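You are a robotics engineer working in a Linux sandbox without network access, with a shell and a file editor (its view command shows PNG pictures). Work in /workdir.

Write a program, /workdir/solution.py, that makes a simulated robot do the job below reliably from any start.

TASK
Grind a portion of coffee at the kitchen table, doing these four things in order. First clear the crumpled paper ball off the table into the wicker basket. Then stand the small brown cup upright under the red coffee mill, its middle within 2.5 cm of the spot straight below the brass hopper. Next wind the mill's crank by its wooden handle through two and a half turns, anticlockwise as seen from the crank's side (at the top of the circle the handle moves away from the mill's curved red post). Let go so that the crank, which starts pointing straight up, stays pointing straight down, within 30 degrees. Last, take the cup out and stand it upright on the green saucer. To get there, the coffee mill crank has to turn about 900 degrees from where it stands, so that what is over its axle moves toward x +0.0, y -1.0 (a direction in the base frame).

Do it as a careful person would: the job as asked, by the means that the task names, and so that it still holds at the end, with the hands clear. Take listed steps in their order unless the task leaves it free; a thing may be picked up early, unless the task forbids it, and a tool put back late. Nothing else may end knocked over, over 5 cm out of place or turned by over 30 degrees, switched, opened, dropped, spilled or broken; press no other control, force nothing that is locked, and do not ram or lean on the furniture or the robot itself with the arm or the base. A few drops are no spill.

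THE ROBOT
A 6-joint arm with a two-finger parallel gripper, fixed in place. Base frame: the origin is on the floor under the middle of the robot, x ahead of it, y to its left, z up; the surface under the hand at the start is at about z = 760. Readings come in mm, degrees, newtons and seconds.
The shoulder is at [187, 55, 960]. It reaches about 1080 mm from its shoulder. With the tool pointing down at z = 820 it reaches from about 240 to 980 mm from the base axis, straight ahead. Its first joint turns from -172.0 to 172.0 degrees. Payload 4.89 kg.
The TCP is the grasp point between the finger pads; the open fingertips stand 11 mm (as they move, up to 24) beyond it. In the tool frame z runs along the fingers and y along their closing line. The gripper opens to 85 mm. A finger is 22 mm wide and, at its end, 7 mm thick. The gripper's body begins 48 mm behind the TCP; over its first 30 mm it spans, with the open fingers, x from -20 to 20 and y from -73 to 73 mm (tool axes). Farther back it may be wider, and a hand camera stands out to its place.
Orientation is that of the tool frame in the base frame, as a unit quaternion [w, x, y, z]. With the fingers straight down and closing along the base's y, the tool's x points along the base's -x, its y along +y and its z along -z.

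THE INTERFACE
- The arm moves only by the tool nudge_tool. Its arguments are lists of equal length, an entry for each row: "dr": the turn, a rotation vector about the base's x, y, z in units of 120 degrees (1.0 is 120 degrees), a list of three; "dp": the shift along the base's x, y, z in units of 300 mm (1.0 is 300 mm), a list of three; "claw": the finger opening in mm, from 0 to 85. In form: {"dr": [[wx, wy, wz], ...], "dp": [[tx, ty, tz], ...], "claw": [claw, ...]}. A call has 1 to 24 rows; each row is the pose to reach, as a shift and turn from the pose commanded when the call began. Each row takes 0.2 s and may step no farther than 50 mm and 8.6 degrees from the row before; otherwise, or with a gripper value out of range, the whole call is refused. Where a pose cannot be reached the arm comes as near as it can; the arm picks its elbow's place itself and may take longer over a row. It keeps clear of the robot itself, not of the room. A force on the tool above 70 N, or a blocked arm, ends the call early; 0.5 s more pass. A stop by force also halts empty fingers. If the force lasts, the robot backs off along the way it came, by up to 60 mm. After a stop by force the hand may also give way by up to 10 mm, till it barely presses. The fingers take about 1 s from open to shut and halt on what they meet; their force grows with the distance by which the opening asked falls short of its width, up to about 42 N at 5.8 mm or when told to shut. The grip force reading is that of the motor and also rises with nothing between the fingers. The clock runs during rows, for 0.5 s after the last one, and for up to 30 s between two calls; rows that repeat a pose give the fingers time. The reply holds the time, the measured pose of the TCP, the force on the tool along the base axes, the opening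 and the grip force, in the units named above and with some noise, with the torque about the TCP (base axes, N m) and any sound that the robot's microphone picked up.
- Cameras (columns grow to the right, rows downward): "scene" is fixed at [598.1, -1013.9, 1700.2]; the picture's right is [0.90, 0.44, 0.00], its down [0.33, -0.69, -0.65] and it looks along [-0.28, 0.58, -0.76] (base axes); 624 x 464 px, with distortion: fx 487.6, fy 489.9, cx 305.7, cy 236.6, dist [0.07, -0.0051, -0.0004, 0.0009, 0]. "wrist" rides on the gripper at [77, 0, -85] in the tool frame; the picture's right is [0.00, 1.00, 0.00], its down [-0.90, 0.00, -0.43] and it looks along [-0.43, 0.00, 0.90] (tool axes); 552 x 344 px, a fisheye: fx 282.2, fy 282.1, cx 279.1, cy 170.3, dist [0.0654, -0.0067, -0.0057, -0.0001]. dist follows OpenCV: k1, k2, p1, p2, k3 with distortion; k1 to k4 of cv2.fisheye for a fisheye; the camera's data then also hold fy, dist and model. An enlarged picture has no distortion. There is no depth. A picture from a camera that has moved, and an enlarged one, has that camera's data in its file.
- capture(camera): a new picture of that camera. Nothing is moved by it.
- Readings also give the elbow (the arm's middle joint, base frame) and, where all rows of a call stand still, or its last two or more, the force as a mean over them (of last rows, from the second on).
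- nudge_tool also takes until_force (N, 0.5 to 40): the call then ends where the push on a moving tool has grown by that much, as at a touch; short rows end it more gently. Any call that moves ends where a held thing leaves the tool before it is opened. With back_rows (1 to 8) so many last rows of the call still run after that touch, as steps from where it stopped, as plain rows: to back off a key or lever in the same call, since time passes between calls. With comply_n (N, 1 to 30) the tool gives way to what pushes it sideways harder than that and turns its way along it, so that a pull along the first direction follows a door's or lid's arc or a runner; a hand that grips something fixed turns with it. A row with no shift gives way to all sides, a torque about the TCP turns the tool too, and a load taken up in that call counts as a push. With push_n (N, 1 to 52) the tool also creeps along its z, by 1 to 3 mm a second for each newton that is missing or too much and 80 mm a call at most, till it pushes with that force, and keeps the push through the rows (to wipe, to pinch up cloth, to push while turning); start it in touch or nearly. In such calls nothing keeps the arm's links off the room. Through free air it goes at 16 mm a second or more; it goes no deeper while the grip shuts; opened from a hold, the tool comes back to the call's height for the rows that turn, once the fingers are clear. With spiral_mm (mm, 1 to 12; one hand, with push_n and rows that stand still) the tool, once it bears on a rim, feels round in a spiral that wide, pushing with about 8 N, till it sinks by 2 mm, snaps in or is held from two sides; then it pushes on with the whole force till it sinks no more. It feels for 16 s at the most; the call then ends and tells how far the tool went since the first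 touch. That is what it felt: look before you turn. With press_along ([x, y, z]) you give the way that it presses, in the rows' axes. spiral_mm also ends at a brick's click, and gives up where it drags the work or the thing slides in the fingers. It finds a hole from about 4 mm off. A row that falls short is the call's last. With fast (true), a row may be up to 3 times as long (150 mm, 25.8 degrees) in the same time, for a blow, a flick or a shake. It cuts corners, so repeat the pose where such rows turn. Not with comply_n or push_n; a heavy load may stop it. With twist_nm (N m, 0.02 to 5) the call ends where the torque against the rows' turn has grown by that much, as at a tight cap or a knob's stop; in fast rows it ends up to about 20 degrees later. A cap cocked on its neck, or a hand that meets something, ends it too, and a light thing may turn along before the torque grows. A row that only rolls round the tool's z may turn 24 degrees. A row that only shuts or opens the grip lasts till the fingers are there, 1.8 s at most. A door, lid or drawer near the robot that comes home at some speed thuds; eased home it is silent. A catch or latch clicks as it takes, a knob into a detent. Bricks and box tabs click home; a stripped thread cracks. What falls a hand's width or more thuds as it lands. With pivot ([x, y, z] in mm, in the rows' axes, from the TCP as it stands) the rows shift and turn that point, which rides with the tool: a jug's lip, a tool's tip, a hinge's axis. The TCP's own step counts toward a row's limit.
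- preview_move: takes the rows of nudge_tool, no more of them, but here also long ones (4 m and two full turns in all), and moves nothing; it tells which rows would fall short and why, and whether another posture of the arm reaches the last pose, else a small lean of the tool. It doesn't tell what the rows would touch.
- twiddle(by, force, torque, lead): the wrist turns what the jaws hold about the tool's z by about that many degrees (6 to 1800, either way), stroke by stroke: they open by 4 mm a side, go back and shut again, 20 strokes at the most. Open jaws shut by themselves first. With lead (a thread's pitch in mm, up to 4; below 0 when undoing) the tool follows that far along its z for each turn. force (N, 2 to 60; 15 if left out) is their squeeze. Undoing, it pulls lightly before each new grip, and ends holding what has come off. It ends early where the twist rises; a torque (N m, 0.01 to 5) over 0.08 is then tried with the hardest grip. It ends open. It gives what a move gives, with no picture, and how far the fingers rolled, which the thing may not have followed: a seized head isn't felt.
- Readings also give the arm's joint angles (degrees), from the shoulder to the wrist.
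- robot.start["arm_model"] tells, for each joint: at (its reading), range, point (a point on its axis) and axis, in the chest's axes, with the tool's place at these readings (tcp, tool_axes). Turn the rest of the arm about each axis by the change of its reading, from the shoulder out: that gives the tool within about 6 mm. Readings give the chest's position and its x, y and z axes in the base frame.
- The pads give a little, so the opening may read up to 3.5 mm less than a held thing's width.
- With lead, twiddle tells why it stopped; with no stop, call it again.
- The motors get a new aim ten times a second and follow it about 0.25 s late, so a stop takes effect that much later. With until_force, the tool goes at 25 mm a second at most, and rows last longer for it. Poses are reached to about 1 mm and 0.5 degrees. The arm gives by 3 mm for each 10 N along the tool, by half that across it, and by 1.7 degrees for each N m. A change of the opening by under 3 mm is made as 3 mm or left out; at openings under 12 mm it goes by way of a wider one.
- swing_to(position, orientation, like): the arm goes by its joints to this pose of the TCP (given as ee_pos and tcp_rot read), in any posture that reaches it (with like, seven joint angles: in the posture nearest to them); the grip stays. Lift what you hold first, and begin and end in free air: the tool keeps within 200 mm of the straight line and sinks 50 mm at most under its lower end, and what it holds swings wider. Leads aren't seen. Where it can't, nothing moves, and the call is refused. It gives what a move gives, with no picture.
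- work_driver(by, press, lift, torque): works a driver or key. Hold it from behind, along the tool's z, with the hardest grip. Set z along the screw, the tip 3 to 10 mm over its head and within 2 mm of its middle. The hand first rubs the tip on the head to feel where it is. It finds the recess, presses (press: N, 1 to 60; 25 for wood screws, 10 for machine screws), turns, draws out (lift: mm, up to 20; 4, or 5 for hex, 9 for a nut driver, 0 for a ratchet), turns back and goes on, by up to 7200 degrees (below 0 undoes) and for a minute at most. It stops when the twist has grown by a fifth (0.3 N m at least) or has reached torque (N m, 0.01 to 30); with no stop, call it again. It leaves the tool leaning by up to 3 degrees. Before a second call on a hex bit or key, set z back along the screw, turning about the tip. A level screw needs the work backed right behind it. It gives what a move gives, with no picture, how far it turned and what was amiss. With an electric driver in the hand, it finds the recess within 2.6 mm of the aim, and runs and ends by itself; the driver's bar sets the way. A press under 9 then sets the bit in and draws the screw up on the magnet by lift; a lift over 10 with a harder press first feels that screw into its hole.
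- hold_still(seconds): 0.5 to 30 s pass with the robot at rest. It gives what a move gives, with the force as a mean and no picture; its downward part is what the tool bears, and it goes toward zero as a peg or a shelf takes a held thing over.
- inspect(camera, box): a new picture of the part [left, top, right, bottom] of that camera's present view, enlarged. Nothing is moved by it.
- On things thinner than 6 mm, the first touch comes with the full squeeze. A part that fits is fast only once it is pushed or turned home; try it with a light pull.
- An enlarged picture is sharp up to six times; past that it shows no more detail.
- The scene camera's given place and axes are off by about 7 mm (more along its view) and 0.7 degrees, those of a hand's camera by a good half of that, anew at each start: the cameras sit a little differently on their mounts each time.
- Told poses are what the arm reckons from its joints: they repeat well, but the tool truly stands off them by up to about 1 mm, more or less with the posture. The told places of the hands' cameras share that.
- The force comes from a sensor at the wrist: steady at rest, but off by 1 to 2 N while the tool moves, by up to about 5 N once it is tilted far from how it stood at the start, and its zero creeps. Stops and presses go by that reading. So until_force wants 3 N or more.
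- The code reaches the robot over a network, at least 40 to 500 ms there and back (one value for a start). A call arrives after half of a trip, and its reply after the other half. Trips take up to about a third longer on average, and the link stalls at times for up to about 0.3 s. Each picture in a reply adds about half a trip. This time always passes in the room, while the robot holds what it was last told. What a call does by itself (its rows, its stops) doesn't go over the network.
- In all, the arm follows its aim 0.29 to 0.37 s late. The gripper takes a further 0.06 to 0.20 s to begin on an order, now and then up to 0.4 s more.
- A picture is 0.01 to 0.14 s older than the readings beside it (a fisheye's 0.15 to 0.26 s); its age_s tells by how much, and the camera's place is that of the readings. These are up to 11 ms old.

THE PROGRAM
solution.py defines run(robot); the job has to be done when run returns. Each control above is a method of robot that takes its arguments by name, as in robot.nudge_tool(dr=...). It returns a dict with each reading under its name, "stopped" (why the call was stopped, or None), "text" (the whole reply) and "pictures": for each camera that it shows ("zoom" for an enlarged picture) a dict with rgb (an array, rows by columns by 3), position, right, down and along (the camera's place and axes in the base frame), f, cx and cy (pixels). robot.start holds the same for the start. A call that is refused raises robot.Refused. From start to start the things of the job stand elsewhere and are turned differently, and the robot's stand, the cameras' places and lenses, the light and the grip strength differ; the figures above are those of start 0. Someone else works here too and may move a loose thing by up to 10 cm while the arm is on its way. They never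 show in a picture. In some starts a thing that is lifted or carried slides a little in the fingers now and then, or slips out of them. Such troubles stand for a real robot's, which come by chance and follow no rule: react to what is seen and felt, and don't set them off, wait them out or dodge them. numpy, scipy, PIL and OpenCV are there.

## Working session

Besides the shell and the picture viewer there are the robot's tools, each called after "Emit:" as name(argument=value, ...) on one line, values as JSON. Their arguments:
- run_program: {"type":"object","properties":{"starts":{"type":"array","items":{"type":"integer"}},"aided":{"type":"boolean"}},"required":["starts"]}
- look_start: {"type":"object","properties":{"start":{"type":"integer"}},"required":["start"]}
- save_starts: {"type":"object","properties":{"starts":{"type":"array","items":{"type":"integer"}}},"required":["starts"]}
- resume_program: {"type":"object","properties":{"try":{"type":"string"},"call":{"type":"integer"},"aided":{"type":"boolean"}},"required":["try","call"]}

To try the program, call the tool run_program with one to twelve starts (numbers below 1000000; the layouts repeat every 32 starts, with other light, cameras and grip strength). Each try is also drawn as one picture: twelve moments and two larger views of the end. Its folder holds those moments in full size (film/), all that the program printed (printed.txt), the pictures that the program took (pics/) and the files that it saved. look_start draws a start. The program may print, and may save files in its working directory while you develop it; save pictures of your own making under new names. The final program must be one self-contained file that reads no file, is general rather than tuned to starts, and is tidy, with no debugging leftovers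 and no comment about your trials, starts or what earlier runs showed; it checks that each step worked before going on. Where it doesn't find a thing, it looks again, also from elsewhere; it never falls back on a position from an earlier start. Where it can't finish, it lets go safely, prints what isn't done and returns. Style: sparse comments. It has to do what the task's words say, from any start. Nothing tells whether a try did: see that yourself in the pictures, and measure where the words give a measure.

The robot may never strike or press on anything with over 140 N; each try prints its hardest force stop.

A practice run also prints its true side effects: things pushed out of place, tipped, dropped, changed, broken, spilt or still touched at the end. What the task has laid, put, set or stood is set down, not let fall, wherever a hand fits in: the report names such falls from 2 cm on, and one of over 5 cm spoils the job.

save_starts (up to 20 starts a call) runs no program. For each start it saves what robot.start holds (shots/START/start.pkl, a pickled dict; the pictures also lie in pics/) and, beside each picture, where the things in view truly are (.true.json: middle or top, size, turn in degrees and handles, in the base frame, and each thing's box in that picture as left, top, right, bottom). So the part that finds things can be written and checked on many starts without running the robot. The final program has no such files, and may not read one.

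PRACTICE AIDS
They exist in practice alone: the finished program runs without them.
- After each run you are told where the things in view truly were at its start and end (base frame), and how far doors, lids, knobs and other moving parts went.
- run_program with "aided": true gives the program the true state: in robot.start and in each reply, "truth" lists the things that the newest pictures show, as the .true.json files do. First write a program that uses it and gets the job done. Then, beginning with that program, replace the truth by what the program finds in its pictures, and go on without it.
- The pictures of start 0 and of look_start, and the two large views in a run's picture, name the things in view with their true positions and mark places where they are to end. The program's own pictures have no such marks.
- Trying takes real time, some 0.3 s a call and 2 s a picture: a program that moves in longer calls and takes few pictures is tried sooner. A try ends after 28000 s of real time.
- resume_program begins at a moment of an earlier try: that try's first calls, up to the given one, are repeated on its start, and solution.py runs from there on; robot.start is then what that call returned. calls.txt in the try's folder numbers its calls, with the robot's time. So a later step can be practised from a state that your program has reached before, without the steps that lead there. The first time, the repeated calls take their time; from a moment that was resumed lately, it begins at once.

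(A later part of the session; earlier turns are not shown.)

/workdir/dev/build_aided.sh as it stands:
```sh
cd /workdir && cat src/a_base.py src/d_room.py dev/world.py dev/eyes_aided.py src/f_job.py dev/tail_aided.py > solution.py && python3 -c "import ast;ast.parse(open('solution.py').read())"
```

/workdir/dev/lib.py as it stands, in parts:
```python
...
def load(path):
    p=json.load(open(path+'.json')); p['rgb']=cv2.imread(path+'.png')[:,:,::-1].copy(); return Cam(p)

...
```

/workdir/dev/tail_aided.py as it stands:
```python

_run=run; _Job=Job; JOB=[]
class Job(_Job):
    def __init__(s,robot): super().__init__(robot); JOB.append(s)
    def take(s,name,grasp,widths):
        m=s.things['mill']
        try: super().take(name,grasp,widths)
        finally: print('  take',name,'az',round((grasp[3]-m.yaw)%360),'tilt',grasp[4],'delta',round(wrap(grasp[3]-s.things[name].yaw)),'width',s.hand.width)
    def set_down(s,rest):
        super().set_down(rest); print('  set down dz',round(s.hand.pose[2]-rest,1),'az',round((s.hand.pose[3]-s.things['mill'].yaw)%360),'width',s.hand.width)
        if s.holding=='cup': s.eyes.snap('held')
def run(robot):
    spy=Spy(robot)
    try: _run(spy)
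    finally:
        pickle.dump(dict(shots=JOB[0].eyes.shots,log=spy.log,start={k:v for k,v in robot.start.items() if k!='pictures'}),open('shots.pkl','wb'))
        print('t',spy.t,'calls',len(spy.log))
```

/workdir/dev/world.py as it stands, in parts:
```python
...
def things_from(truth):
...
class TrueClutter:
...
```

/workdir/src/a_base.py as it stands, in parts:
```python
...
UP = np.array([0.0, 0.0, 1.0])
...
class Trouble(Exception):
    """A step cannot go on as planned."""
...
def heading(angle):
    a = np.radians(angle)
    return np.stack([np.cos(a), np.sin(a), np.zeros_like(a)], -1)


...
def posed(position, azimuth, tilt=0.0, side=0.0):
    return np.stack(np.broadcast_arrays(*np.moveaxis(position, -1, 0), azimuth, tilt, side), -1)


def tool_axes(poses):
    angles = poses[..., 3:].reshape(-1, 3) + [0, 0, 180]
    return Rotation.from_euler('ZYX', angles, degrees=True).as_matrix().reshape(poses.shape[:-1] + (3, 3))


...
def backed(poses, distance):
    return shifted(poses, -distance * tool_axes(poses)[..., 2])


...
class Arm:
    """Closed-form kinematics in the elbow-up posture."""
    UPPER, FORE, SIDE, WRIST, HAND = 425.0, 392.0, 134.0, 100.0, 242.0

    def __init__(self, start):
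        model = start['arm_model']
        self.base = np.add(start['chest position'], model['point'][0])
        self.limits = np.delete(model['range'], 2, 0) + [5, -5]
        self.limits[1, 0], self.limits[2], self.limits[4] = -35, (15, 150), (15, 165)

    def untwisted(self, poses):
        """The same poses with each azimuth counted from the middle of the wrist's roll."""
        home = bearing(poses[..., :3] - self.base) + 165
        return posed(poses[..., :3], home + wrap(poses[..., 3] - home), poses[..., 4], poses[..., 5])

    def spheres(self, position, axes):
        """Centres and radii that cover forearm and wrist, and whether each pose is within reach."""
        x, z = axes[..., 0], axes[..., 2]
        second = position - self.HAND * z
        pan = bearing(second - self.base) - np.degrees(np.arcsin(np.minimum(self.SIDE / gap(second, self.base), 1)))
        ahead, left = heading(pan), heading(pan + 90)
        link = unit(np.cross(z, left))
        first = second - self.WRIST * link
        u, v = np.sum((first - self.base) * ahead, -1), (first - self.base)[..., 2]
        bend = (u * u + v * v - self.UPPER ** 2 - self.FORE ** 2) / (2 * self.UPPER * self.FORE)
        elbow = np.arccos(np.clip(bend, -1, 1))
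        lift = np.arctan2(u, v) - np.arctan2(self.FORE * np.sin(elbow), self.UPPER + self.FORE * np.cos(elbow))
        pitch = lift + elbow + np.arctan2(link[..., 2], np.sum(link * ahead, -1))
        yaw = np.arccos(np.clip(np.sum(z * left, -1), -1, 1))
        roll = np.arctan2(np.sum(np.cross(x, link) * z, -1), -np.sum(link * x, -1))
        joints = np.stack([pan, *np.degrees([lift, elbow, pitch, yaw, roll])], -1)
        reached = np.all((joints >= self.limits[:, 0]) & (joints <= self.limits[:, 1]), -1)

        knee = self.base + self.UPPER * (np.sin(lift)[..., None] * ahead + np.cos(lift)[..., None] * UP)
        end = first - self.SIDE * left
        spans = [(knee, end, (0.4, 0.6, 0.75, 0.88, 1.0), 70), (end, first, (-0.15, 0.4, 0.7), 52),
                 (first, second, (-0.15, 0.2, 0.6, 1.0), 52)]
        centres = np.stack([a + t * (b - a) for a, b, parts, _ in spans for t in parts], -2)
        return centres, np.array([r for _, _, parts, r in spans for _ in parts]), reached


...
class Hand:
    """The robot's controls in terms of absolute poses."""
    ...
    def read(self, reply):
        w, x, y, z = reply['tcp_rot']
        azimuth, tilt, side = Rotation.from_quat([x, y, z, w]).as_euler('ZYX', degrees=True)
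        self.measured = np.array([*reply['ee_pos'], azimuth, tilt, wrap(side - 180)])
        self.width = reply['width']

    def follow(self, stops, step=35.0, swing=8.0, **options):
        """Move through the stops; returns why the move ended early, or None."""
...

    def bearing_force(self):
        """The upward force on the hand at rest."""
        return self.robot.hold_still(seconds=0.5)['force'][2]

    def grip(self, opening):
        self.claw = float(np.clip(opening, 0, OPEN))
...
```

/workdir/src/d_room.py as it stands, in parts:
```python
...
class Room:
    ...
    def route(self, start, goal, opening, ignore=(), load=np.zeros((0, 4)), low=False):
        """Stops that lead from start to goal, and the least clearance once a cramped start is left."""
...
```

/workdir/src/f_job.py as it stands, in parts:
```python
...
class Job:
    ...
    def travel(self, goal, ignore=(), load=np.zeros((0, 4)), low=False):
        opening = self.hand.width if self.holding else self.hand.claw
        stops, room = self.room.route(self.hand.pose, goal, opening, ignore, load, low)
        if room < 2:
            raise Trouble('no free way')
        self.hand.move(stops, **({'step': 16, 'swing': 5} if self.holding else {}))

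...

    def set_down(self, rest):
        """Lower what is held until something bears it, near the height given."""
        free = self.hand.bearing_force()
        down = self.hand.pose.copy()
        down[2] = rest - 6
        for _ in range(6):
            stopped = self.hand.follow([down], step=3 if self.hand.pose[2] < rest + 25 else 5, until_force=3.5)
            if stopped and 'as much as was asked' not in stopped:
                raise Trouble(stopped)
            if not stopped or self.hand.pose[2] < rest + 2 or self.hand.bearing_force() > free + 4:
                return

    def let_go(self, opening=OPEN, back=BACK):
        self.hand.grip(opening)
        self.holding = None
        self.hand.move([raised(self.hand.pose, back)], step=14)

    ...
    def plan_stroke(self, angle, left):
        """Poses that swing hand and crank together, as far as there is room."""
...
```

View /workdir/view/s.jpg

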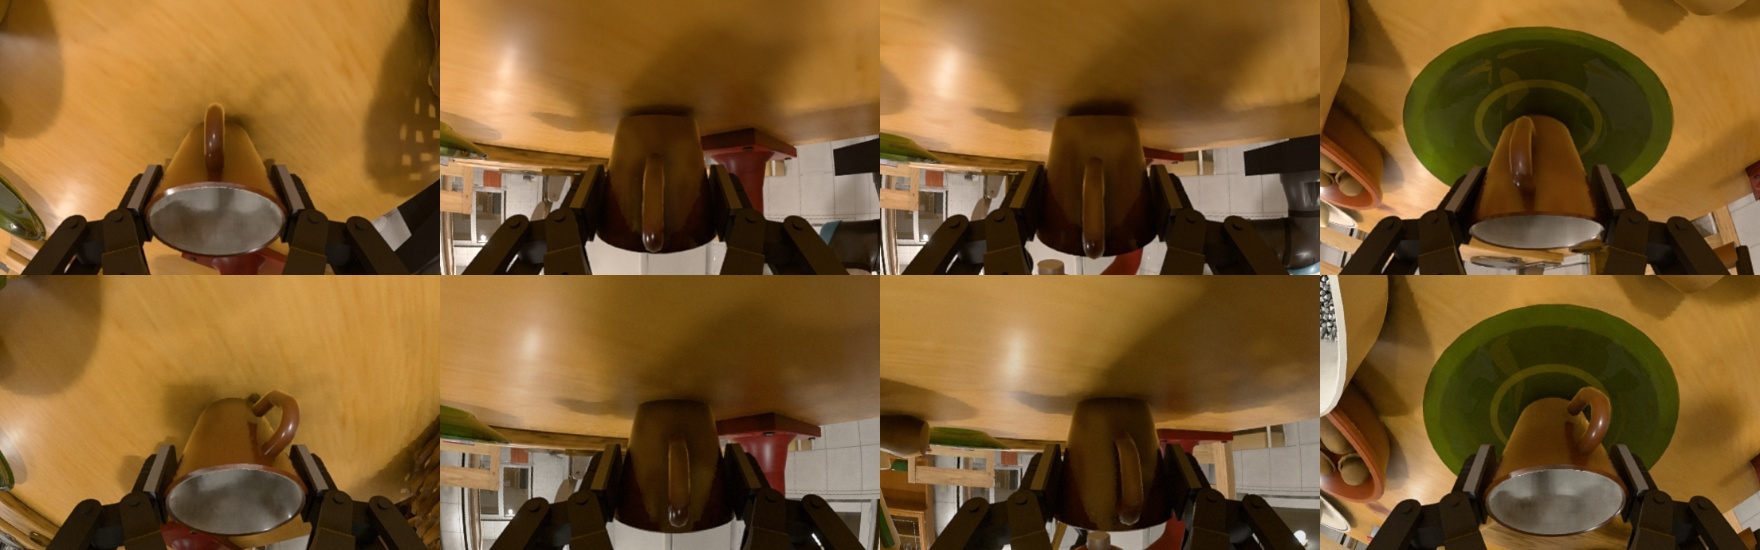

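```bash
cd /workdir && cat src/a_base.py src/d_room.py dev/world.py src/f_job.py > solution.py && cat >> solution.py <<'EOF'
import pickle
class Eyes:
    def __init__(s,*a): pass
def run(robot):
    d=pickle.load(open('/workdir/runs/020_start6/shots.pkl','rb'))
    robot.start['arm_model']=d['start']['arm_model']
    j=Job(robot); sh=[s for s in d['shots'] if s['tag']=='look cup'][2]
    j.things.update(things_from(sh['truth'])); m=j.things['mill']; j.room.clutter=TrueClutter(m); j.hand.claw=42.
    old=robot.nudge_tool
    def nudge(**k):
        p=robot.preview_move(**{a:k[a] for a in ('dp','dr','claw')}); print('PREVIEW',p['text'][:600])
        r=old(**k); print(r['text'][:500]); return r
    class W:
        Refused=robot.Refused; nudge_tool=staticmethod(nudge)
    j.hand.robot=W
    st,span=j.plan_stroke(0,900)
    print(np.round(j.room.route(j.hand.pose,backed(st[0],50),42)[0]),j.hand.pose)
    try: j.travel(backed(st[0],50))
    except Trouble as t: print(t,j.hand.measured)
EOF
```

```text
(no output)
```

Emit:
resume_program(try="020_start6", call=84, aided=true)

```text
start 6: the program ran to its end; ended at 150 s after 4 calls; force stops 0; side effects: none; picture: runs/021_start6/film.png
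truly, at the start (base frame, mm): paper ball middle [589.0, 500.0, 778.0], turned -63.0 degrees; wicker basket middle [441.0, 201.0, 812.0], turned -137.0 degrees; coffee cup middle [376.0, 504.0, 789.0], turned -149.0 degrees; spot under the coffee mill top [265.0, 506.0, 760.0], turned 135.0 degrees; coffee mill crank middle [209.0, 562.0, 963.0], turned to 0.0 degrees (shut 0.0, open 360.0); glass saucer middle [283.0, 707.0, 771.0], turned 135.0 degrees; nutcracker lever middle [57.0, 665.0, 950.0], turned to 0.0 degrees (shut 0.0, open 76.0)
truly, at the end (base frame, mm): paper ball middle [442.0, 209.0, 784.0], turned -58.0 degrees; wicker basket middle [441.0, 201.0, 812.0], turned -137.0 degrees; coffee cup middle [255.0, 502.0, 789.0], turned -155.0 degrees; spot under the coffee mill top [265.0, 506.0, 760.0], turned 135.0 degrees; coffee mill crank middle [209.0, 562.0, 963.0], turned to 0.0 degrees (shut 0.0, open 360.0); glass saucer middle [283.0, 707.0, 771.0], turned 135.0 degrees; nutcracker lever middle [57.0, 665.0, 950.0], turned to 0.0 degrees (shut 0.0, open 76.0); mortar middle [488.0, 601.0, 804.0], turned 135.0 degrees; pestle middle [432.0, 692.0, 776.0], turned 135.0 degrees
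truly, parts that move: coffee mill crank turns from 0 (shut) to 360 (open) degrees: 0 at the start, 0 to 0 on the way, 0 at the end; nutcracker lever turns from 0 (shut) to 76 (open) degrees: 0 at the start, 0 to 0 on the way, 0 at the end
[[ 368.  453. 1042.  297.   36.    0.]
 [ 241.  437. 1122.  190.   18.  -20.]
 [ 159.  561. 1030.  135.    0.  -39.]] [353.2        505.6        940.2        360.          36.10910492
   0.        ]
PREVIEW every row is in reach
t: 148.8
ee_pos: [261.2, 439.5, 1109.2]
tcp_rot: [0.139, -0.25, 0.942, 0.176]
force: [-0.7, 0.5, 0.7]
ft_torque: [-0.1, -0.1, -0.03]
width: 42.4
grasp_force: 0.0
joint angles: [44.3, -16.7, 0.0, 118.7, 126.3, 80.5, 16.6]
elbow: [-31.9, -80.0, 1367.0]
joints allow a turn about the tool's z of: [150.0, -190.0]
chest position: [-0.0, -0.0, 960.1]
chest axes: [[1.0, 0.0, 0.0], [0.0, 1.0, 0.0], [0.0, 0.0, 1.0]]
PREVIEW would fall short: row 2, 3, 4, 5 (row 2: the arm would meet the robot's body; short by 9.0 mm and 6.0 degrees; another posture of the arm reaches the last pose)
t: 150.3
ee_pos: [255.5, 438.8, 1113.3]
tcp_rot: [0.138, -0.213, 0.951, 0.177]
force: [-0.8, 0.1, 0.8]
ft_torque: [-0.06, -0.11, -0.04]
width: 42.4
grasp_force: 0.1
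joint angles: [45.4, -17.2, 0.0, 118.5, 126.0, 81.7, 22.0]
elbow: [-33.2, -85.1, 1366.0]
out of reach, approached as far as the arm can: row 2 (row 2: the arm would meet the robot's body; short by 9.0 mm and 6.0 degrees)
joints allow a turn about the tool's z of: [150.0, -190.0]
chest position: [-0.0, -0.0, 960.1]
chest axes: [[1.0, 
the arm fell short [ 255.5         438.8        1113.3        -157.76077085   19.74470212
  -17.16837668]
```

```bash
cd /workdir && cat src/a_base.py > solution.py && cat >> solution.py <<'EOF'
import re,sys
sys.path.insert(0,'/workdir/dev')
def run(robot):
    import lib
    arm=Arm(robot.start); hand=Hand(robot,arm)
    for b in range(-80,121,20):
        poses=arm.untwisted(posed(arm.base*[1,1,0]+heading(b)*np.linspace(560,260,24)[:,None]+1110*UP,b+180.))
        spin=Rotation.from_matrix(tool_axes(poses)@tool_axes(hand.pose).T).as_rotvec(degrees=True)
        t=robot.preview_move(dp=((poses-hand.pose)[:,:3]/300).tolist(),dr=(spin/120).tolist(),claw=[85]*24)['text']
        m=re.search(r'row (\d+)',t)
        k=int(m.group(1))-1 if m and 'short' in t else 23
        print(b,k,np.round(lib.aik(poses[k,:3],tool_axes(poses[k]))),t[t.find('('):][:60])
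EOF
```

```text
(no output)
```

Emit:
run_program(starts=[6,0], aided=true)

```text
start 6: the program ran to its end; ended at 3 s after 11 calls; force stops 0; side effects: none; picture: runs/022_start6/film.png
truly, at the start (base frame, mm): paper ball middle [589.0, 500.0, 778.0], turned -63.0 degrees; wicker basket middle [441.0, 201.0, 812.0], turned -137.0 degrees; coffee cup middle [376.0, 504.0, 789.0], turned -149.0 degrees; spot under the coffee mill top [265.0, 506.0, 760.0], turned 135.0 degrees; coffee mill crank middle [209.0, 562.0, 963.0], turned to 0.0 degrees (shut 0.0, open 360.0); glass saucer middle [283.0, 707.0, 771.0], turned 135.0 degrees; nutcracker lever middle [57.0, 665.0, 950.0], turned to 0.0 degrees (shut 0.0, open 76.0)
truly, at the end (base frame, mm): paper ball middle [589.0, 500.0, 778.0], turned -63.0 degrees; wicker basket middle [441.0, 201.0, 812.0], turned -137.0 degrees; coffee cup middle [376.0, 504.0, 789.0], turned -149.0 degrees; spot under the coffee mill top [265.0, 506.0, 760.0], turned 135.0 degrees; coffee mill crank middle [209.0, 562.0, 963.0], turned to 0.0 degrees (shut 0.0, open 360.0); glass saucer middle [283.0, 707.0, 771.0], turned 135.0 degrees; nutcracker lever middle [57.0, 665.0, 950.0], turned to 0.0 degrees (shut 0.0, open 76.0)
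truly, parts that move: coffee mill crank turns from 0 (shut) to 360 (open) degrees: 0 at the start, 0 to 0 on the way, 0 at the end; nutcracker lever turns from 0 (shut) to 76 (open) degrees: 0 at the start, 0 to 0 on the way, 0 at the end
-80 0 [-94.   7.  87.  94.  90. -14.] (row 1: the arm would meet the robot's body; short by 925.0 
-60 0 [-74.   7.  87.  94.  90. -14.] (row 1: the arm would meet the robot's body; short by 858.0 
-40 0 [-54.   7.  87.  94.  90. -14.] (row 1: the arm would meet the robot's body; short by 741.0 
-20 23 [-51. -39. 120.  81.  90. -31.] h
0 23 [-31. -39. 120.  81.  90. -31.] h
20 23 [-11. -39. 120.  81.  90. -31.] h
40 23 [  9. -39. 120.  81.  90. -31.] h
60 15 [ 38. -21. 112.  91.  90. -22.] (row 16: the arm would meet the robot's body; short by 13.0 
80 13 [ 60. -17. 109.  92.  90. -20.] (row 14: the arm would meet the robot's body; short by 9.0 m
100 11 [ 81. -13. 106.  93.  90. -19.] (row 12: the arm would meet the robot's body; short by 7.0 m
120 7 [103.  -6. 100.  95.  90. -17.] (row 8: the arm would meet the robot's body; short by 8.0 mm

start 0: the program ran to its end; ended at 1 s after 11 calls; force stops 0; side effects: none; picture: runs/022_start0/film.png
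truly, at the start (base frame, mm): paper ball middle [220.0, -781.0, 778.0], turned 56.0 degrees; wicker basket middle [240.0, -365.0, 812.0], turned -101.0 degrees; coffee cup middle [430.0, -530.0, 789.0], turned -63.0 degrees; spot under the coffee mill top [470.0, -445.0, 760.0], turned 0.0 degrees; coffee mill crank middle [550.0, -445.0, 963.0], turned to 0.0 degrees (shut 0.0, open 360.0); glass saucer middle [600.0, -600.0, 771.0], turned 0.0 degrees; nutcracker lever middle [730.0, -410.0, 950.0], turned to 0.0 degrees (shut 0.0, open 76.0)
truly, at the end (base frame, mm): paper ball middle [220.0, -781.0, 778.0], turned 56.0 degrees; wicker basket middle [240.0, -365.0, 812.0], turned -101.0 degrees; coffee cup middle [430.0, -530.0, 789.0], turned -63.0 degrees; spot under the coffee mill top [470.0, -445.0, 760.0], turned 0.0 degrees; coffee mill crank middle [550.0, -445.0, 963.0], turned to 0.0 degrees (shut 0.0, open 360.0); glass saucer middle [600.0, -600.0, 771.0], turned 0.0 degrees; nutcracker lever middle [730.0, -410.0, 950.0], turned to 0.0 degrees (shut 0.0, open 76.0)
truly, parts that move: coffee mill crank turns from 0 (shut) to 360 (open) degrees: 0 at the start, 0 to 0 on the way, 0 at the end; nutcracker lever turns from 0 (shut) to 76 (open) degrees: 0 at the start, 0 to 0 on the way, 0 at the end
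-80 23 [-111.  -39.  120.   81.   90.  -31.] h
-60 23 [-91. -39. 120.  81.  90. -31.] h
-40 23 [-71. -39. 120.  81.  90. -31.] h
-20 23 [-51. -39. 120.  81.  90. -31.] h
0 23 [-31. -39. 120.  81.  90. -31.] h
20 23 [-11. -39. 120.  81.  90. -31.] h
40 23 [  9. -39. 120.  81.  90. -31.] h
60 15 [ 38. -21. 112.  91.  90. -22.] (row 16: the arm would meet the robot's body; short by 14.0 
80 0 [ 66.   7.  87.  94.  90. -14.] (row 1: the arm would meet the robot's body; short by 312.0 
100 23 [ 69. -38. 120.  81.  90. -31.] h
120 0 [106.   7.  87.  94.  90. -14.] (row 1: the arm can't take that pose from this posture; shor
```

```bash
cd /workdir && python3 - <<'EOF'
s=open('src/a_base.py').read()
s=s.replace('''joints <= self.limits[:, 1]), -1)
''','''joints <= self.limits[:, 1]), -1)
        reached &= joints[..., 1] > np.interp(pan, *self.MAST)
''').replace('''392.0, 134.0, 100.0, 242.0
''','''392.0, 134.0, 100.0, 242.0
    MAST = (20, 33, 60, 81, 103), (-35, -17, -13, -9, -2)  # pan, and the lift that keeps the elbow off the mast
''').replace("        self.limits[1, 0], self.limits[2], self.limits[4] = -35, (15, 150), (15, 165)","        self.limits[2], self.limits[4] = (15, 150), (15, 165)")
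s=s.replace('''    def bearing_force(self):
        """The upward force on the hand at rest."""
        return self.robot.hold_still(seconds=0.5)['force'][2]

''','')
open('src/a_base.py','w').write(s)
s=open('src/f_job.py').read()
a=s.index("    def set_down(self, rest):"); b=s.index("    def let_go(")
s=s[:a]+'''    def set_down(self, rest):
        """Lower what is held until it touches near the height given, or twice at another."""
        down, touched = self.hand.pose.copy(), np.inf
        down[2] = rest - 6
        while True:
            stopped = self.hand.follow([down], step=3 if self.hand.pose[2] < rest + 25 else 5, until_force=4)
            if stopped and 'as much as was asked' not in stopped:
                raise Trouble(stopped)
            if not stopped or self.hand.pose[2] < rest + 2 or self.hand.pose[2] > touched - 1.5:
                return
            touched = self.hand.pose[2]

'''+s[b:]
open('src/f_job.py','w').write(s)
s=open('dev/tail_aided.py').read()
s='''
import builtins
def print(*a,**k):
    t=' '.join(str(x) for x in a)
    open('log.txt','a').write(t+'\\n')
    if any(w in t for w in ('trouble','Stopped','!!')) or ('MOVED' in t and 'look ball' not in t): builtins.print(t)
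'''+s
open('dev/tail_aided.py','w').write(s)
EOF
sh dev/build_aided.sh
```

```text
(no output)
```

Emit:
run_program(starts=[8,9,10,13,14,15,19,21,22,25,28,31], aided=true)

```text
start 8: the program ran to its end; ended at 364 s after 188 calls; force stops 0; side effects: none; picture: runs/023_start8/film.png
truly, at the start (base frame, mm): paper ball middle [597.0, 642.0, 778.0], turned 92.0 degrees; wicker basket middle [437.0, 296.0, 812.0], turned 133.0 degrees; coffee cup middle [321.0, 525.0, 789.0], turned 27.0 degrees; spot under the coffee mill top [230.0, 612.0, 760.0], turned 135.0 degrees; coffee mill crank middle [173.0, 668.0, 963.0], turned to 0.0 degrees (shut 0.0, open 360.0); glass saucer middle [247.0, 813.0, 771.0], turned 135.0 degrees; nutcracker lever middle [21.0, 771.0, 950.0], turned to 0.0 degrees (shut 0.0, open 76.0)
truly, at the end (base frame, mm): paper ball middle [422.0, 292.0, 784.0], turned 86.0 degrees; wicker basket middle [437.0, 296.0, 812.0], turned 133.0 degrees; coffee cup middle [258.0, 809.0, 796.0], turned -21.0 degrees; spot under the coffee mill top [230.0, 612.0, 760.0], turned 135.0 degrees; coffee mill crank middle [172.0, 667.0, 867.0], turned to 901.6 degrees (shut 0.0, open 360.0); glass saucer middle [248.0, 813.0, 771.0], turned 135.0 degrees; nutcracker lever middle [21.0, 771.0, 950.0], turned to 0.0 degrees (shut 0.0, open 76.0); sugar bowl middle [357.0, 916.0, 791.0], turned 135.0 degrees; pestle middle [397.0, 798.0, 776.0], turned 135.0 degrees; walnut middle [268.0, 972.0, 782.0], turned 9.0 degrees; walnut middle [223.0, 988.0, 780.0], turned -62.0 degrees; walnut middle [301.0, 1005.0, 781.0], turned 81.0 degrees; clay dish middle [262.0, 1011.0, 778.0], turned 135.0 degrees; mortar middle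 [453.0, 707.0, 804.0], turned 135.0 degrees; nutcracker middle [48.0, 797.0, 801.0], turned 135.0 degrees; walnut middle [233.0, 1040.0, 781.0], turned -135.0 degrees
truly, parts that move: coffee mill crank turns from 0 (shut) to 360 (open) degrees: 0 at the start, 0 to 901.6 on the way, 901.6 at the end; nutcracker lever turns from 0 (shut) to 76 (open) degrees: 0 at the start, 0 to 0 on the way, 0 at the end; pastry press lever turns from 0 (shut) to 76 (open) degrees: 0 at the start, 0 to 0 on the way, 0 at the end

start 9: the program ran to its end; ended at 374 s after 198 calls; force stops 0; side effects: none; picture: runs/023_start9/film.png
truly, at the start (base frame, mm): paper ball middle [707.0, -495.0, 778.0], turned -15.0 degrees; wicker basket middle [327.0, -391.0, 812.0], turned -52.0 degrees; coffee cup middle [433.0, -170.0, 789.0], turned -39.0 degrees; spot under the coffee mill top [647.0, -124.0, 760.0], turned 45.0 degrees; coffee mill crank middle [704.0, -67.0, 963.0], turned to 0.0 degrees (shut 0.0, open 360.0); glass saucer middle [849.0, -141.0, 771.0], turned 45.0 degrees; mortar middle [742.0, -346.0, 804.0], turned 45.0 degrees
truly, at the end (base frame, mm): paper ball middle [344.0, -375.0, 784.0], turned -9.0 degrees; wicker basket middle [327.0, -391.0, 812.0], turned -52.0 degrees; coffee cup middle [845.0, -152.0, 796.0], turned -112.0 degrees; spot under the coffee mill top [647.0, -124.0, 760.0], turned 45.0 degrees; coffee mill crank middle [702.0, -66.0, 867.0], turned to 901.9 degrees (shut 0.0, open 360.0); glass saucer middle [849.0, -141.0, 771.0], turned 45.0 degrees; nutcracker lever middle [806.0, 85.0, 950.0], turned to 0.0 degrees (shut 0.0, open 76.0); sugar bowl middle [951.0, -251.0, 791.0], turned 45.0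 degrees; pestle middle [833.0, -291.0, 776.0], turned 45.0 degrees; walnut middle [1007.0, -162.0, 782.0], turned -81.0 degrees; walnut middle [1023.0, -117.0, 780.0], turned -152.0 degrees; walnut middle [1040.0, -195.0, 781.0], turned -9.0 degrees; mortar middle [742.0, -346.0, 804.0], turned 45.0 degrees; clay dish middle [1047.0, -156.0, 778.0], turned 45.0 degrees; nutcracker middle [833.0, 58.0, 801.0], turned 45.0 degrees; walnut middle [1075.0, -127.0, 781.0], turned 135.0 degrees
truly, parts that move: coffee mill crank turns from 0 (shut) to 360 (open) degrees: 0 at the start, 0 to 901.9 on the way, 901.9 at the end; nutcracker lever turns from 0 (shut) to 76 (open) degrees: 0 at the start, 0 to 0 on the way, 0 at the end; pastry press lever turns from 0 (shut) to 76 (open) degrees: 0 at the start, 0 to 0 on the way, 0 at the end

start 10: the program ran to its end; ended at 398 s after 230 calls; force stops 0; side effects: none; picture: runs/023_start10/film.png
truly, at the start (base frame, mm): paper ball middle [678.0, 628.0, 778.0], turned 41.0 degrees; wicker basket middle [511.0, 274.0, 812.0], turned -52.0 degrees; coffee cup middle [425.0, 547.0, 789.0], turned -88.0 degrees; spot under the coffee mill top [301.0, 612.0, 760.0], turned 135.0 degrees; coffee mill crank middle [244.0, 668.0, 963.0], turned to 0.0 degrees (shut 0.0, open 360.0); glass saucer middle [318.0, 813.0, 771.0], turned 135.0 degrees
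truly, at the end (base frame, mm): paper ball middle [513.0, 282.0, 784.0], turned 39.0 degrees; wicker basket middle [511.0, 274.0, 812.0], turned -52.0 degrees; coffee cup middle [308.0, 816.0, 796.0], turned 158.0 degrees; spot under the coffee mill top [301.0, 612.0, 760.0], turned 135.0 degrees; coffee mill crank middle [243.0, 667.0, 867.0], turned to 901.9 degrees (shut 0.0, open 360.0); glass saucer middle [318.0, 813.0, 771.0], turned 135.0 degrees; nutcracker lever middle [92.0, 771.0, 950.0], turned to 0.0 degrees (shut 0.0, open 76.0); sugar bowl middle [428.0, 916.0, 791.0], turned 135.0 degrees; pestle middle [468.0, 798.0, 776.0], turned 135.0 degrees; walnut middle [339.0, 972.0, 782.0], turned 9.0 degrees; walnut middle [294.0, 988.0, 780.0], turned -62.0 degrees; walnut middle [372.0, 1005.0, 781.0], turned 81.0 degrees; clay dish middle [332.0, 1011.0, 778.0], turned 135.0 degrees; mortar middle [523.0, 707.0, 804.0], turned 135.0 degrees; nutcracker middle [118.0, 797.0, 801.0], turned 135.0 degrees; walnut middle [304.0, 1040.0, 781.0], turned -135.0 degrees
truly, parts that move: coffee mill crank turns from 0 (shut) to 360 (open) degrees: 0 at the start, -0.1 to 901.9 on the way, 901.9 at the end; nutcracker lever turns from 0 (shut) to 76 (open) degrees: 0 at the start, 0 to 0 on the way, 0 at the end; pastry press lever turns from 0 (shut) to 76 (open) degrees: 0 at the start, 0 to 0 on the way, 0 at the end

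start 13: the program ran to its end; ended at 359 s after 180 calls; force stops 0; side effects: none; picture: runs/023_start13/film.png
truly, at the start (base frame, mm): paper ball middle [749.0, -25.0, 778.0], turned 107.0 degrees; wicker basket middle [543.0, -179.0, 812.0], turned -151.0 degrees; coffee cup middle [484.0, 105.0, 789.0], turned -37.0 degrees; spot under the coffee mill top [595.0, 220.0, 760.0], turned 90.0 degrees; coffee mill crank middle [595.0, 300.0, 963.0], turned to 0.0 degrees (shut 0.0, open 360.0); glass saucer middle [750.0, 350.0, 771.0], turned 90.0 degrees; nutcracker lever middle [560.0, 480.0, 950.0], turned to 0.0 degrees (shut 0.0, open 76.0); pastry press lever middle [536.0, 720.0, 943.0], turned to 0.0 degrees (shut 0.0, open 76.0)
truly, at the end (base frame, mm): paper ball middle [524.0, -200.0, 784.0], turned 63.0 degrees; wicker basket middle [543.0, -179.0, 812.0], turned -151.0 degrees; coffee cup middle [755.0, 340.0, 796.0], turned -67.0 degrees; spot under the coffee mill top [595.0, 220.0, 760.0], turned 90.0 degrees; coffee mill crank middle [594.0, 300.0, 867.0], turned to 901.6 degrees (shut 0.0, open 360.0); glass saucer middle [750.0, 350.0, 771.0], turned 90.0 degrees; nutcracker lever middle [560.0, 480.0, 950.0], turned to 0.0 degrees (shut 0.0, open 76.0); sugar bowl middle [900.0, 345.0, 791.0], turned 90.0 degrees; pestle middle [845.0, 234.0, 776.0], turned 90.0 degrees; walnut middle [876.0, 448.0, 782.0], turned -36.0 degrees; walnut middle [856.0, 491.0, 780.0], turned -107.0 degrees; walnut middle [924.0, 448.0, 781.0], turned 36.0 degrees; mortar middle [820.0, 130.0, 804.0], turned 90.0 degrees; clay dish middle [900.0, 480.0, 778.0], turned 90.0 degrees; nutcracker middle [597.0, 480.0, 801.0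], turned 90.0 degrees; walnut middle [900.0, 520.0, 781.0], turned -180.0 degrees
truly, parts that move: coffee mill crank turns from 0 (shut) to 360 (open) degrees: 0 at the start, 0 to 901.6 on the way, 901.6 at the end; nutcracker lever turns from 0 (shut) to 76 (open) degrees: 0 at the start, 0 to 0 on the way, 0 at the end; pastry press lever turns from 0 (shut) to 76 (open) degrees: 0 at the start, 0 to 0 on the way, 0 at the end

start 14: the program ran to its end; ended at 358 s after 194 calls; force stops 0; side effects: none; picture: runs/023_start14/film.png
truly, at the start (base frame, mm): paper ball middle [580.0, -339.0, 778.0], turned -30.0 degrees; wicker basket middle [296.0, -397.0, 812.0], turned -134.0 degrees; coffee cup middle [465.0, -304.0, 789.0], turned -66.0 degrees; spot under the coffee mill top [576.0, -195.0, 760.0], turned 45.0 degrees; coffee mill crank middle [633.0, -138.0, 963.0], turned to 0.0 degrees (shut 0.0, open 360.0); glass saucer middle [778.0, -212.0, 771.0], turned 45.0 degrees; nutcracker lever middle [735.0, 14.0, 950.0], turned to 0.0 degrees (shut 0.0, open 76.0); mortar middle [672.0, -417.0, 804.0], turned 45.0 degrees
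truly, at the end (base frame, mm): paper ball middle [300.0, -398.0, 784.0], turned -28.0 degrees; wicker basket middle [297.0, -397.0, 812.0], turned -134.0 degrees; coffee cup middle [777.0, -223.0, 796.0], turned -101.0 degrees; spot under the coffee mill top [576.0, -195.0, 760.0], turned 45.0 degrees; coffee mill crank middle [631.0, -136.0, 867.0], turned to 902.6 degrees (shut 0.0, open 360.0); glass saucer middle [778.0, -212.0, 771.0], turned 45.0 degrees; nutcracker lever middle [735.0, 14.0, 950.0], turned to 0.0 degrees (shut 0.0, open 76.0); sugar bowl middle [880.0, -322.0, 791.0], turned 45.0 degrees; pestle middle [763.0, -362.0, 776.0], turned 45.0 degrees; walnut middle [936.0, -233.0, 782.0], turned -81.0 degrees; walnut middle [952.0, -188.0, 780.0], turned -152.0 degrees; walnut middle [969.0, -266.0, 781.0], turned -9.0 degrees; mortar middle [672.0, -417.0, 804.0], turned 45.0 degrees; clay dish middle [976.0, -226.0, 778.0], turned 45.0 degrees; nutcracker middle [762.0, -13.0, 801.0], turned 45.0 degrees; walnut middle [1004.0, -198.0, 781.0], turned 135.0 degrees
truly, parts that move: coffee mill crank turns from 0 (shut) to 360 (open) degrees: 0 at the start, 0 to 902.6 on the way, 902.6 at the end; nutcracker lever turns from 0 (shut) to 76 (open) degrees: 0 at the start, 0 to 0 on the way, 0 at the end; pastry press lever turns from 0 (shut) to 76 (open) degrees: 0 at the start, 0 to 0 on the way, 0 at the end

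start 15: the program ran to its end; ended at 350 s after 177 calls; force stops 0; side effects: none; picture: runs/023_start15/film.png
truly, at the start (base frame, mm): paper ball middle [535.0, -576.0, 778.0], turned -93.0 degrees; wicker basket middle [291.0, -501.0, 812.0], turned 45.0 degrees; coffee cup middle [435.0, -255.0, 789.0], turned 74.0 degrees; spot under the coffee mill top [541.0, -230.0, 760.0], turned 45.0 degrees; coffee mill crank middle [598.0, -173.0, 963.0], turned to 0.0 degrees (shut 0.0, open 360.0); glass saucer middle [742.0, -247.0, 771.0], turned 45.0 degrees
truly, at the end (base frame, mm): paper ball middle [293.0, -512.0, 784.0], turned -89.0 degrees; wicker basket middle [291.0, -501.0, 812.0], turned 45.0 degrees; coffee cup middle [748.0, -237.0, 796.0], turned 49.0 degrees; spot under the coffee mill top [541.0, -230.0, 760.0], turned 45.0 degrees; coffee mill crank middle [597.0, -173.0, 867.0], turned to 900.8 degrees (shut 0.0, open 360.0); glass saucer middle [742.0, -247.0, 771.0], turned 45.0 degrees; nutcracker lever middle [700.0, -21.0, 950.0], turned to 0.0 degrees (shut 0.0, open 76.0); sugar bowl middle [845.0, -357.0, 791.0], turned 45.0 degrees; pestle middle [727.0, -397.0, 776.0], turned 45.0 degrees; walnut middle [901.0, -268.0, 782.0], turned -81.0 degrees; walnut middle [917.0, -223.0, 780.0], turned -152.0 degrees; walnut middle [934.0, -301.0, 781.0], turned -9.0 degrees; mortar middle [636.0, -453.0, 804.0], turned 45.0 degrees; clay dish middle [940.0, -262.0, 778.0], turned 45.0 degrees; nutcracker middle [727.0, -48.0, 801.0], turned 45.0 degrees; walnut middle [969.0, -233.0, 781.0], turned 135.0 degrees
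truly, parts that move: coffee mill crank turns from 0 (shut) to 360 (open) degrees: 0 at the start, 0 to 900.8 on the way, 900.8 at the end; nutcracker lever turns from 0 (shut) to 76 (open) degrees: 0 at the start, 0 to 0 on the way, 0 at the end; pastry press lever turns from 0 (shut) to 76 (open) degrees: 0 at the start, 0 to 0 on the way, 0 at the end

start 19: the program ran to its end; ended at 394 s after 220 calls; force stops 0; side effects: none; picture: runs/023_start19/film.png
truly, at the start (base frame, mm): paper ball middle [730.0, 322.0, 778.0], turned -3.0 degrees; wicker basket middle [416.0, 189.0, 812.0], turned 89.0 degrees; coffee cup middle [534.0, 486.0, 789.0], turned -116.0 degrees; spot under the coffee mill top [445.0, 570.0, 760.0], turned 90.0 degrees; coffee mill crank middle [445.0, 650.0, 963.0], turned to 0.0 degrees (shut 0.0, open 360.0); glass saucer middle [600.0, 700.0, 771.0], turned 90.0 degrees; glass plate middle [675.0, 142.0, 770.0], turned 90.0 degrees; mortar middle [670.0, 480.0, 804.0], turned 90.0 degrees; kitchen roll middle [480.0, -60.0, 880.0], turned 90.0 degrees
truly, at the end (base frame, mm): paper ball middle [408.0, 192.0, 784.0], turned -2.0 degrees; wicker basket middle [416.0, 189.0, 812.0], turned 89.0 degrees; coffee cup middle [606.0, 692.0, 796.0], turned -56.0 degrees; spot under the coffee mill top [445.0, 570.0, 760.0], turned 90.0 degrees; coffee mill crank middle [442.0, 650.0, 867.0], turned to 903.0 degrees (shut 0.0, open 360.0); glass saucer middle [600.0, 700.0, 771.0], turned 90.0 degrees; sugar bowl middle [750.0, 695.0, 791.0], turned 90.0 degrees; pestle middle [695.0, 584.0, 776.0], turned 90.0 degrees; walnut middle [726.0, 798.0, 782.0], turned -36.0 degrees; nutcracker lever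 middle [410.0, 830.0, 950.0], turned to 0.0 degrees (shut 0.0, open 76.0); walnut middle [706.0, 841.0, 780.0], turned -107.0 degrees; mortar middle [670.0, 480.0, 804.0], turned 90.0 degrees; walnut middle [774.0, 798.0, 781.0], turned 36.0 degrees; clay dish middle [750.0, 830.0, 778.0], turned 90.0 degrees; walnut middle [750.0, 870.0, 781.0], turned -180.0 degrees; walnut middle [792.0, 847.0, 780.0], turned 108.0 degrees
truly, parts that move: coffee mill crank turns from 0 (shut) to 360 (open) degrees: 0 at the start, -0.1 to 903 on the way, 903 at the end; nutcracker lever turns from 0 (shut) to 76 (open) degrees: 0 at the start, 0 to 0 on the way, 0 at the end; pastry press lever turns from 0 (shut) to 76 (open) degrees: 0 at the start, 0 to 0 on the way, 0 at the end

start 21: the program ran to its end; ended at 447 s after 194 calls; force stops 0; side effects: none; picture: runs/023_start21/film.png
truly, at the start (base frame, mm): paper ball middle [641.0, -610.0, 778.0], turned -44.0 degrees; wicker basket middle [213.0, -428.0, 812.0], turned 35.0 degrees; coffee cup middle [354.0, -262.0, 789.0], turned -41.0 degrees; spot under the coffee mill top [576.0, -194.0, 760.0], turned 45.0 degrees; coffee mill crank middle [633.0, -138.0, 963.0], turned to 0.0 degrees (shut 0.0, open 360.0); glass saucer middle [778.0, -212.0, 771.0], turned 45.0 degrees; nutcracker lever middle [735.0, 14.0, 950.0], turned to 0.0 degrees (shut 0.0, open 76.0); mortar middle [672.0, -417.0, 804.0], turned 45.0 degrees
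truly, at the end (base frame, mm): paper ball middle [207.0, -423.0, 784.0], turned -40.0 degrees; wicker basket middle [213.0, -428.0, 812.0], turned 35.0 degrees; coffee cup middle [774.0, -222.0, 796.0], turned -113.0 degrees; spot under the coffee mill top [576.0, -194.0, 760.0], turned 45.0 degrees; coffee mill crank middle [632.0, -137.0, 867.0], turned to 901.6 degrees (shut 0.0, open 360.0); glass saucer middle [778.0, -212.0, 771.0], turned 45.0 degrees; nutcracker lever middle [735.0, 14.0, 950.0], turned to 0.0 degrees (shut 0.0, open 76.0); sugar bowl middle [880.0, -322.0, 791.0], turned 45.0 degrees; pestle middle [763.0, -362.0, 776.0], turned 45.0 degrees; walnut middle [936.0, -233.0, 782.0], turned -81.0 degrees; walnut middle [952.0, -188.0, 780.0], turned -152.0 degrees; walnut middle [969.0, -266.0, 781.0], turned -9.0 degrees; mortar middle [672.0, -417.0, 804.0], turned 45.0 degrees; clay dish middle [976.0, -226.0, 778.0], turned 45.0 degrees; nutcracker middle [762.0, -12.0, 801.0], turned 45.0 degrees; walnut middle [1004.0, -198.0, 781.0], turned 135.0 degrees
truly, parts that move: coffee mill crank turns from 0 (shut) to 360 (open) degrees: 0 at the start, -0.1 to 901.6 on the way, 901.6 at the end; nutcracker lever turns from 0 (shut) to 76 (open) degrees: 0 at the start, 0 to 0 on the way, 0 at the end; pastry press lever turns from 0 (shut) to 76 (open) degrees: 0 at the start, 0 to 0 on the way, 0 at the end

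start 22: the program ran to its end; ended at 347 s after 180 calls; force stops 0; side effects: none; picture: runs/023_start22/film.png
truly, at the start (base frame, mm): paper ball middle [624.0, 247.0, 778.0], turned -10.0 degrees; wicker basket middle [363.0, 149.0, 812.0], turned 91.0 degrees; coffee cup middle [499.0, 322.0, 789.0], turned 161.0 degrees; spot under the coffee mill top [445.0, 470.0, 760.0], turned 90.0 degrees; coffee mill crank middle [445.0, 550.0, 963.0], turned to 0.0 degrees (shut 0.0, open 360.0); glass saucer middle [600.0, 600.0, 771.0], turned 90.0 degrees; nutcracker lever middle [410.0, 730.0, 950.0], turned to 0.0 degrees (shut 0.0, open 76.0); mortar middle [670.0, 380.0, 804.0], turned 90.0 degrees
truly, at the end (base frame, mm): paper ball middle [370.0, 152.0, 784.0], turned -15.0 degrees; wicker basket middle [363.0, 149.0, 812.0], turned 91.0 degrees; coffee cup middle [591.0, 606.0, 796.0], turned 150.0 degrees; spot under the coffee mill top [445.0, 470.0, 760.0], turned 90.0 degrees; coffee mill crank middle [445.0, 550.0, 867.0], turned to 900.2 degrees (shut 0.0, open 360.0); glass saucer middle [600.0, 600.0, 771.0], turned 90.0 degrees; nutcracker lever middle [410.0, 730.0, 950.0], turned to 0.0 degrees (shut 0.0, open 76.0); sugar bowl middle [750.0, 595.0, 791.0], turned 90.0 degrees; pestle middle [695.0, 484.0, 776.0], turned 90.0 degrees; walnut middle [726.0, 698.0, 782.0], turned -36.0 degrees; walnut middle [706.0, 741.0, 780.0], turned -107.0 degrees; walnut middle [774.0, 698.0, 781.0], turned 36.0 degrees; mortar middle [670.0, 380.0, 804.0], turned 90.0 degrees; clay dish middle [750.0, 730.0, 778.0], turned 90.0 degrees; nutcracker middle [447.0, 730.0, 801.0], turned 90.0 degrees; walnut middle [750.0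, 770.0, 781.0], turned -180.0 degrees
truly, parts that move: coffee mill crank turns from 0 (shut) to 360 (open) degrees: 0 at the start, 0 to 900.2 on the way, 900.2 at the end; nutcracker lever turns from 0 (shut) to 76 (open) degrees: 0 at the start, 0 to 0 on the way, 0 at the end; pastry press lever turns from 0 (shut) to 76 (open) degrees: 0 at the start, 0 to 0 on the way, 0 at the end

start 25: the program ran to its end; ended at 428 s after 194 calls; force stops 0; side effects: none; picture: runs/023_start25/film.png
truly, at the start (base frame, mm): paper ball middle [782.0, 40.0, 778.0], turned -178.0 degrees; wicker basket middle [477.0, -15.0, 812.0], turned -17.0 degrees; coffee cup middle [447.0, 178.0, 789.0], turned -17.0 degrees; spot under the coffee mill top [545.0, 270.0, 760.0], turned 90.0 degrees; coffee mill crank middle [545.0, 350.0, 963.0], turned to 0.0 degrees (shut 0.0, open 360.0); glass saucer middle [700.0, 400.0, 771.0], turned 90.0 degrees
truly, at the end (base frame, mm): paper ball middle [495.0, -10.0, 784.0], turned 171.0 degrees; wicker basket middle [477.0, -15.0, 812.0], turned -17.0 degrees; coffee cup middle [704.0, 392.0, 796.0], turned -68.0 degrees; spot under the coffee mill top [545.0, 270.0, 760.0], turned 90.0 degrees; coffee mill crank middle [542.0, 350.0, 867.0], turned to 902.7 degrees (shut 0.0, open 360.0); glass saucer middle [700.0, 400.0, 771.0], turned 90.0 degrees; nutcracker lever middle [510.0, 530.0, 950.0], turned to 0.0 degrees (shut 0.0, open 76.0); sugar bowl middle [850.0, 395.0, 791.0], turned 90.0 degrees; pestle middle [795.0, 284.0, 776.0], turned 90.0 degrees; walnut middle [826.0, 498.0, 782.0], turned -36.0 degrees; walnut middle [806.0, 541.0, 780.0], turned -107.0 degrees; walnut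 middle [873.0, 498.0, 781.0], turned 36.0 degrees; mortar middle [770.0, 180.0, 804.0], turned 90.0 degrees; clay dish middle [850.0, 530.0, 778.0], turned 90.0 degrees; nutcracker middle [547.0, 530.0, 801.0], turned 90.0 degrees; walnut middle [850.0, 570.0, 781.0], turned -180.0 degrees
truly, parts that move: coffee mill crank turns from 0 (shut) to 360 (open) degrees: 0 at the start, 0 to 902.7 on the way, 902.7 at the end; nutcracker lever turns from 0 (shut) to 76 (open) degrees: 0 at the start, 0 to 0 on the way, 0 at the end; pastry press lever turns from 0 (shut) to 76 (open) degrees: 0 at the start, 0 to 0 on the way, 0 at the end

start 28: the program ran to its end; ended at 384 s after 198 calls; force stops 0; side effects: none; picture: runs/023_start28/film.png
truly, at the start (base frame, mm): paper ball middle [824.0, -31.0, 778.0], turned 36.0 degrees; wicker basket middle [526.0, -187.0, 812.0], turned -73.0 degrees; coffee cup middle [467.0, 20.0, 789.0], turned 26.0 degrees; spot under the coffee mill top [595.0, 220.0, 760.0], turned 90.0 degrees; coffee mill crank middle [595.0, 300.0, 963.0], turned to 0.0 degrees (shut 0.0, open 360.0); glass saucer middle [750.0, 350.0, 771.0], turned 90.0 degrees; nutcracker lever middle [560.0, 480.0, 950.0], turned to 0.0 degrees (shut 0.0, open 76.0)
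truly, at the end (base frame, mm): paper ball middle [532.0, -182.0, 784.0], turned 40.0 degrees; wicker basket middle [526.0, -187.0, 812.0], turned -73.0 degrees; coffee cup middle [755.0, 341.0, 796.0], turned -64.0 degrees; spot under the coffee mill top [595.0, 220.0, 760.0], turned 90.0 degrees; coffee mill crank middle [593.0, 300.0, 867.0], turned to 901.7 degrees (shut 0.0, open 360.0); glass saucer middle [750.0, 350.0, 771.0], turned 90.0 degrees; nutcracker lever middle [560.0, 480.0, 950.0], turned to 0.0 degrees (shut 0.0, open 76.0); sugar bowl middle [900.0, 345.0, 791.0], turned 90.0 degrees; pestle middle [845.0, 234.0, 776.0], turned 90.0 degrees; walnut middle [876.0, 448.0, 782.0], turned -36.0 degrees; walnut middle [856.0, 491.0, 780.0], turned -107.0 degrees; walnut middle [924.0, 448.0, 781.0], turned 36.0 degrees; mortar middle [820.0, 130.0, 804.0], turned 90.0 degrees; clay dish middle [900.0, 480.0, 778.0], turned 90.0 degrees; nutcracker middle [597.0, 480.0, 801.0], turned 90.0 degrees; walnut middle [900.0, 520.0, 781.0], turned -180.0 degrees
truly, parts that move: coffee mill crank turns from 0 (shut) to 360 (open) degrees: 0 at the start, 0 to 901.7 on the way, 901.7 at the end; nutcracker lever turns from 0 (shut) to 76 (open) degrees: 0 at the start, 0 to 0 on the way, 0 at the end; pastry press lever turns from 0 (shut) to 76 (open) degrees: 0 at the start, 0 to 0 on the way, 0 at the end

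start 31: the program ran to its end; ended at 365 s after 181 calls; force stops 0; side effects: none; picture: runs/023_start31/film.png
truly, at the start (base frame, mm): paper ball middle [829.0, -9.0, 778.0], turned -138.0 degrees; wicker basket middle [545.0, -100.0, 812.0], turned -91.0 degrees; coffee cup middle [675.0, 205.0, 789.0], turned 70.0 degrees; spot under the coffee mill top [595.0, 220.0, 760.0], turned 90.0 degrees; coffee mill crank middle [595.0, 300.0, 963.0], turned to 0.0 degrees (shut 0.0, open 360.0); glass saucer middle [750.0, 350.0, 771.0], turned 90.0 degrees; kitchen roll middle [630.0, -410.0, 880.0], turned 90.0 degrees
truly, at the end (base frame, mm): paper ball middle [552.0, -91.0, 784.0], turned -119.0 degrees; wicker basket middle [545.0, -100.0, 812.0], turned -91.0 degrees; coffee cup middle [744.0, 360.0, 796.0], turned 125.0 degrees; spot under the coffee mill top [595.0, 220.0, 760.0], turned 90.0 degrees; coffee mill crank middle [593.0, 300.0, 867.0], turned to 901.6 degrees (shut 0.0, open 360.0); glass saucer middle [750.0, 350.0, 771.0], turned 90.0 degrees; nutcracker lever middle [560.0, 480.0, 950.0], turned to 0.0 degrees (shut 0.0, open 76.0); sugar bowl middle [900.0, 345.0, 791.0], turned 90.0 degrees; pestle middle [845.0, 234.0, 776.0], turned 90.0 degrees; walnut middle [876.0, 448.0, 782.0], turned -36.0 degrees; walnut middle [856.0, 491.0, 780.0], turned -107.0 degrees; walnut middle [923.0, 448.0, 781.0], turned 36.0 degrees; mortar middle [820.0, 130.0, 804.0], turned 90.0 degrees; clay dish middle [900.0, 480.0, 778.0], turned 90.0 degrees; nutcracker middle [597.0, 480.0, 801.0], turned 90.0 degrees; walnut middle [900.0, 520.0, 781.0], turned -180.0 degrees
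truly, parts that move: coffee mill crank turns from 0 (shut) to 360 (open) degrees: 0 at the start, 0 to 901.6 on the way, 901.6 at the end; nutcracker lever turns from 0 (shut) to 76 (open) degrees: 0 at the start, 0 to 0 on the way, 0 at the end; pastry press lever turns from 0 (shut) to 76 (open) degrees: 0 at the start, 0 to 0 on the way, 0 at the end
```

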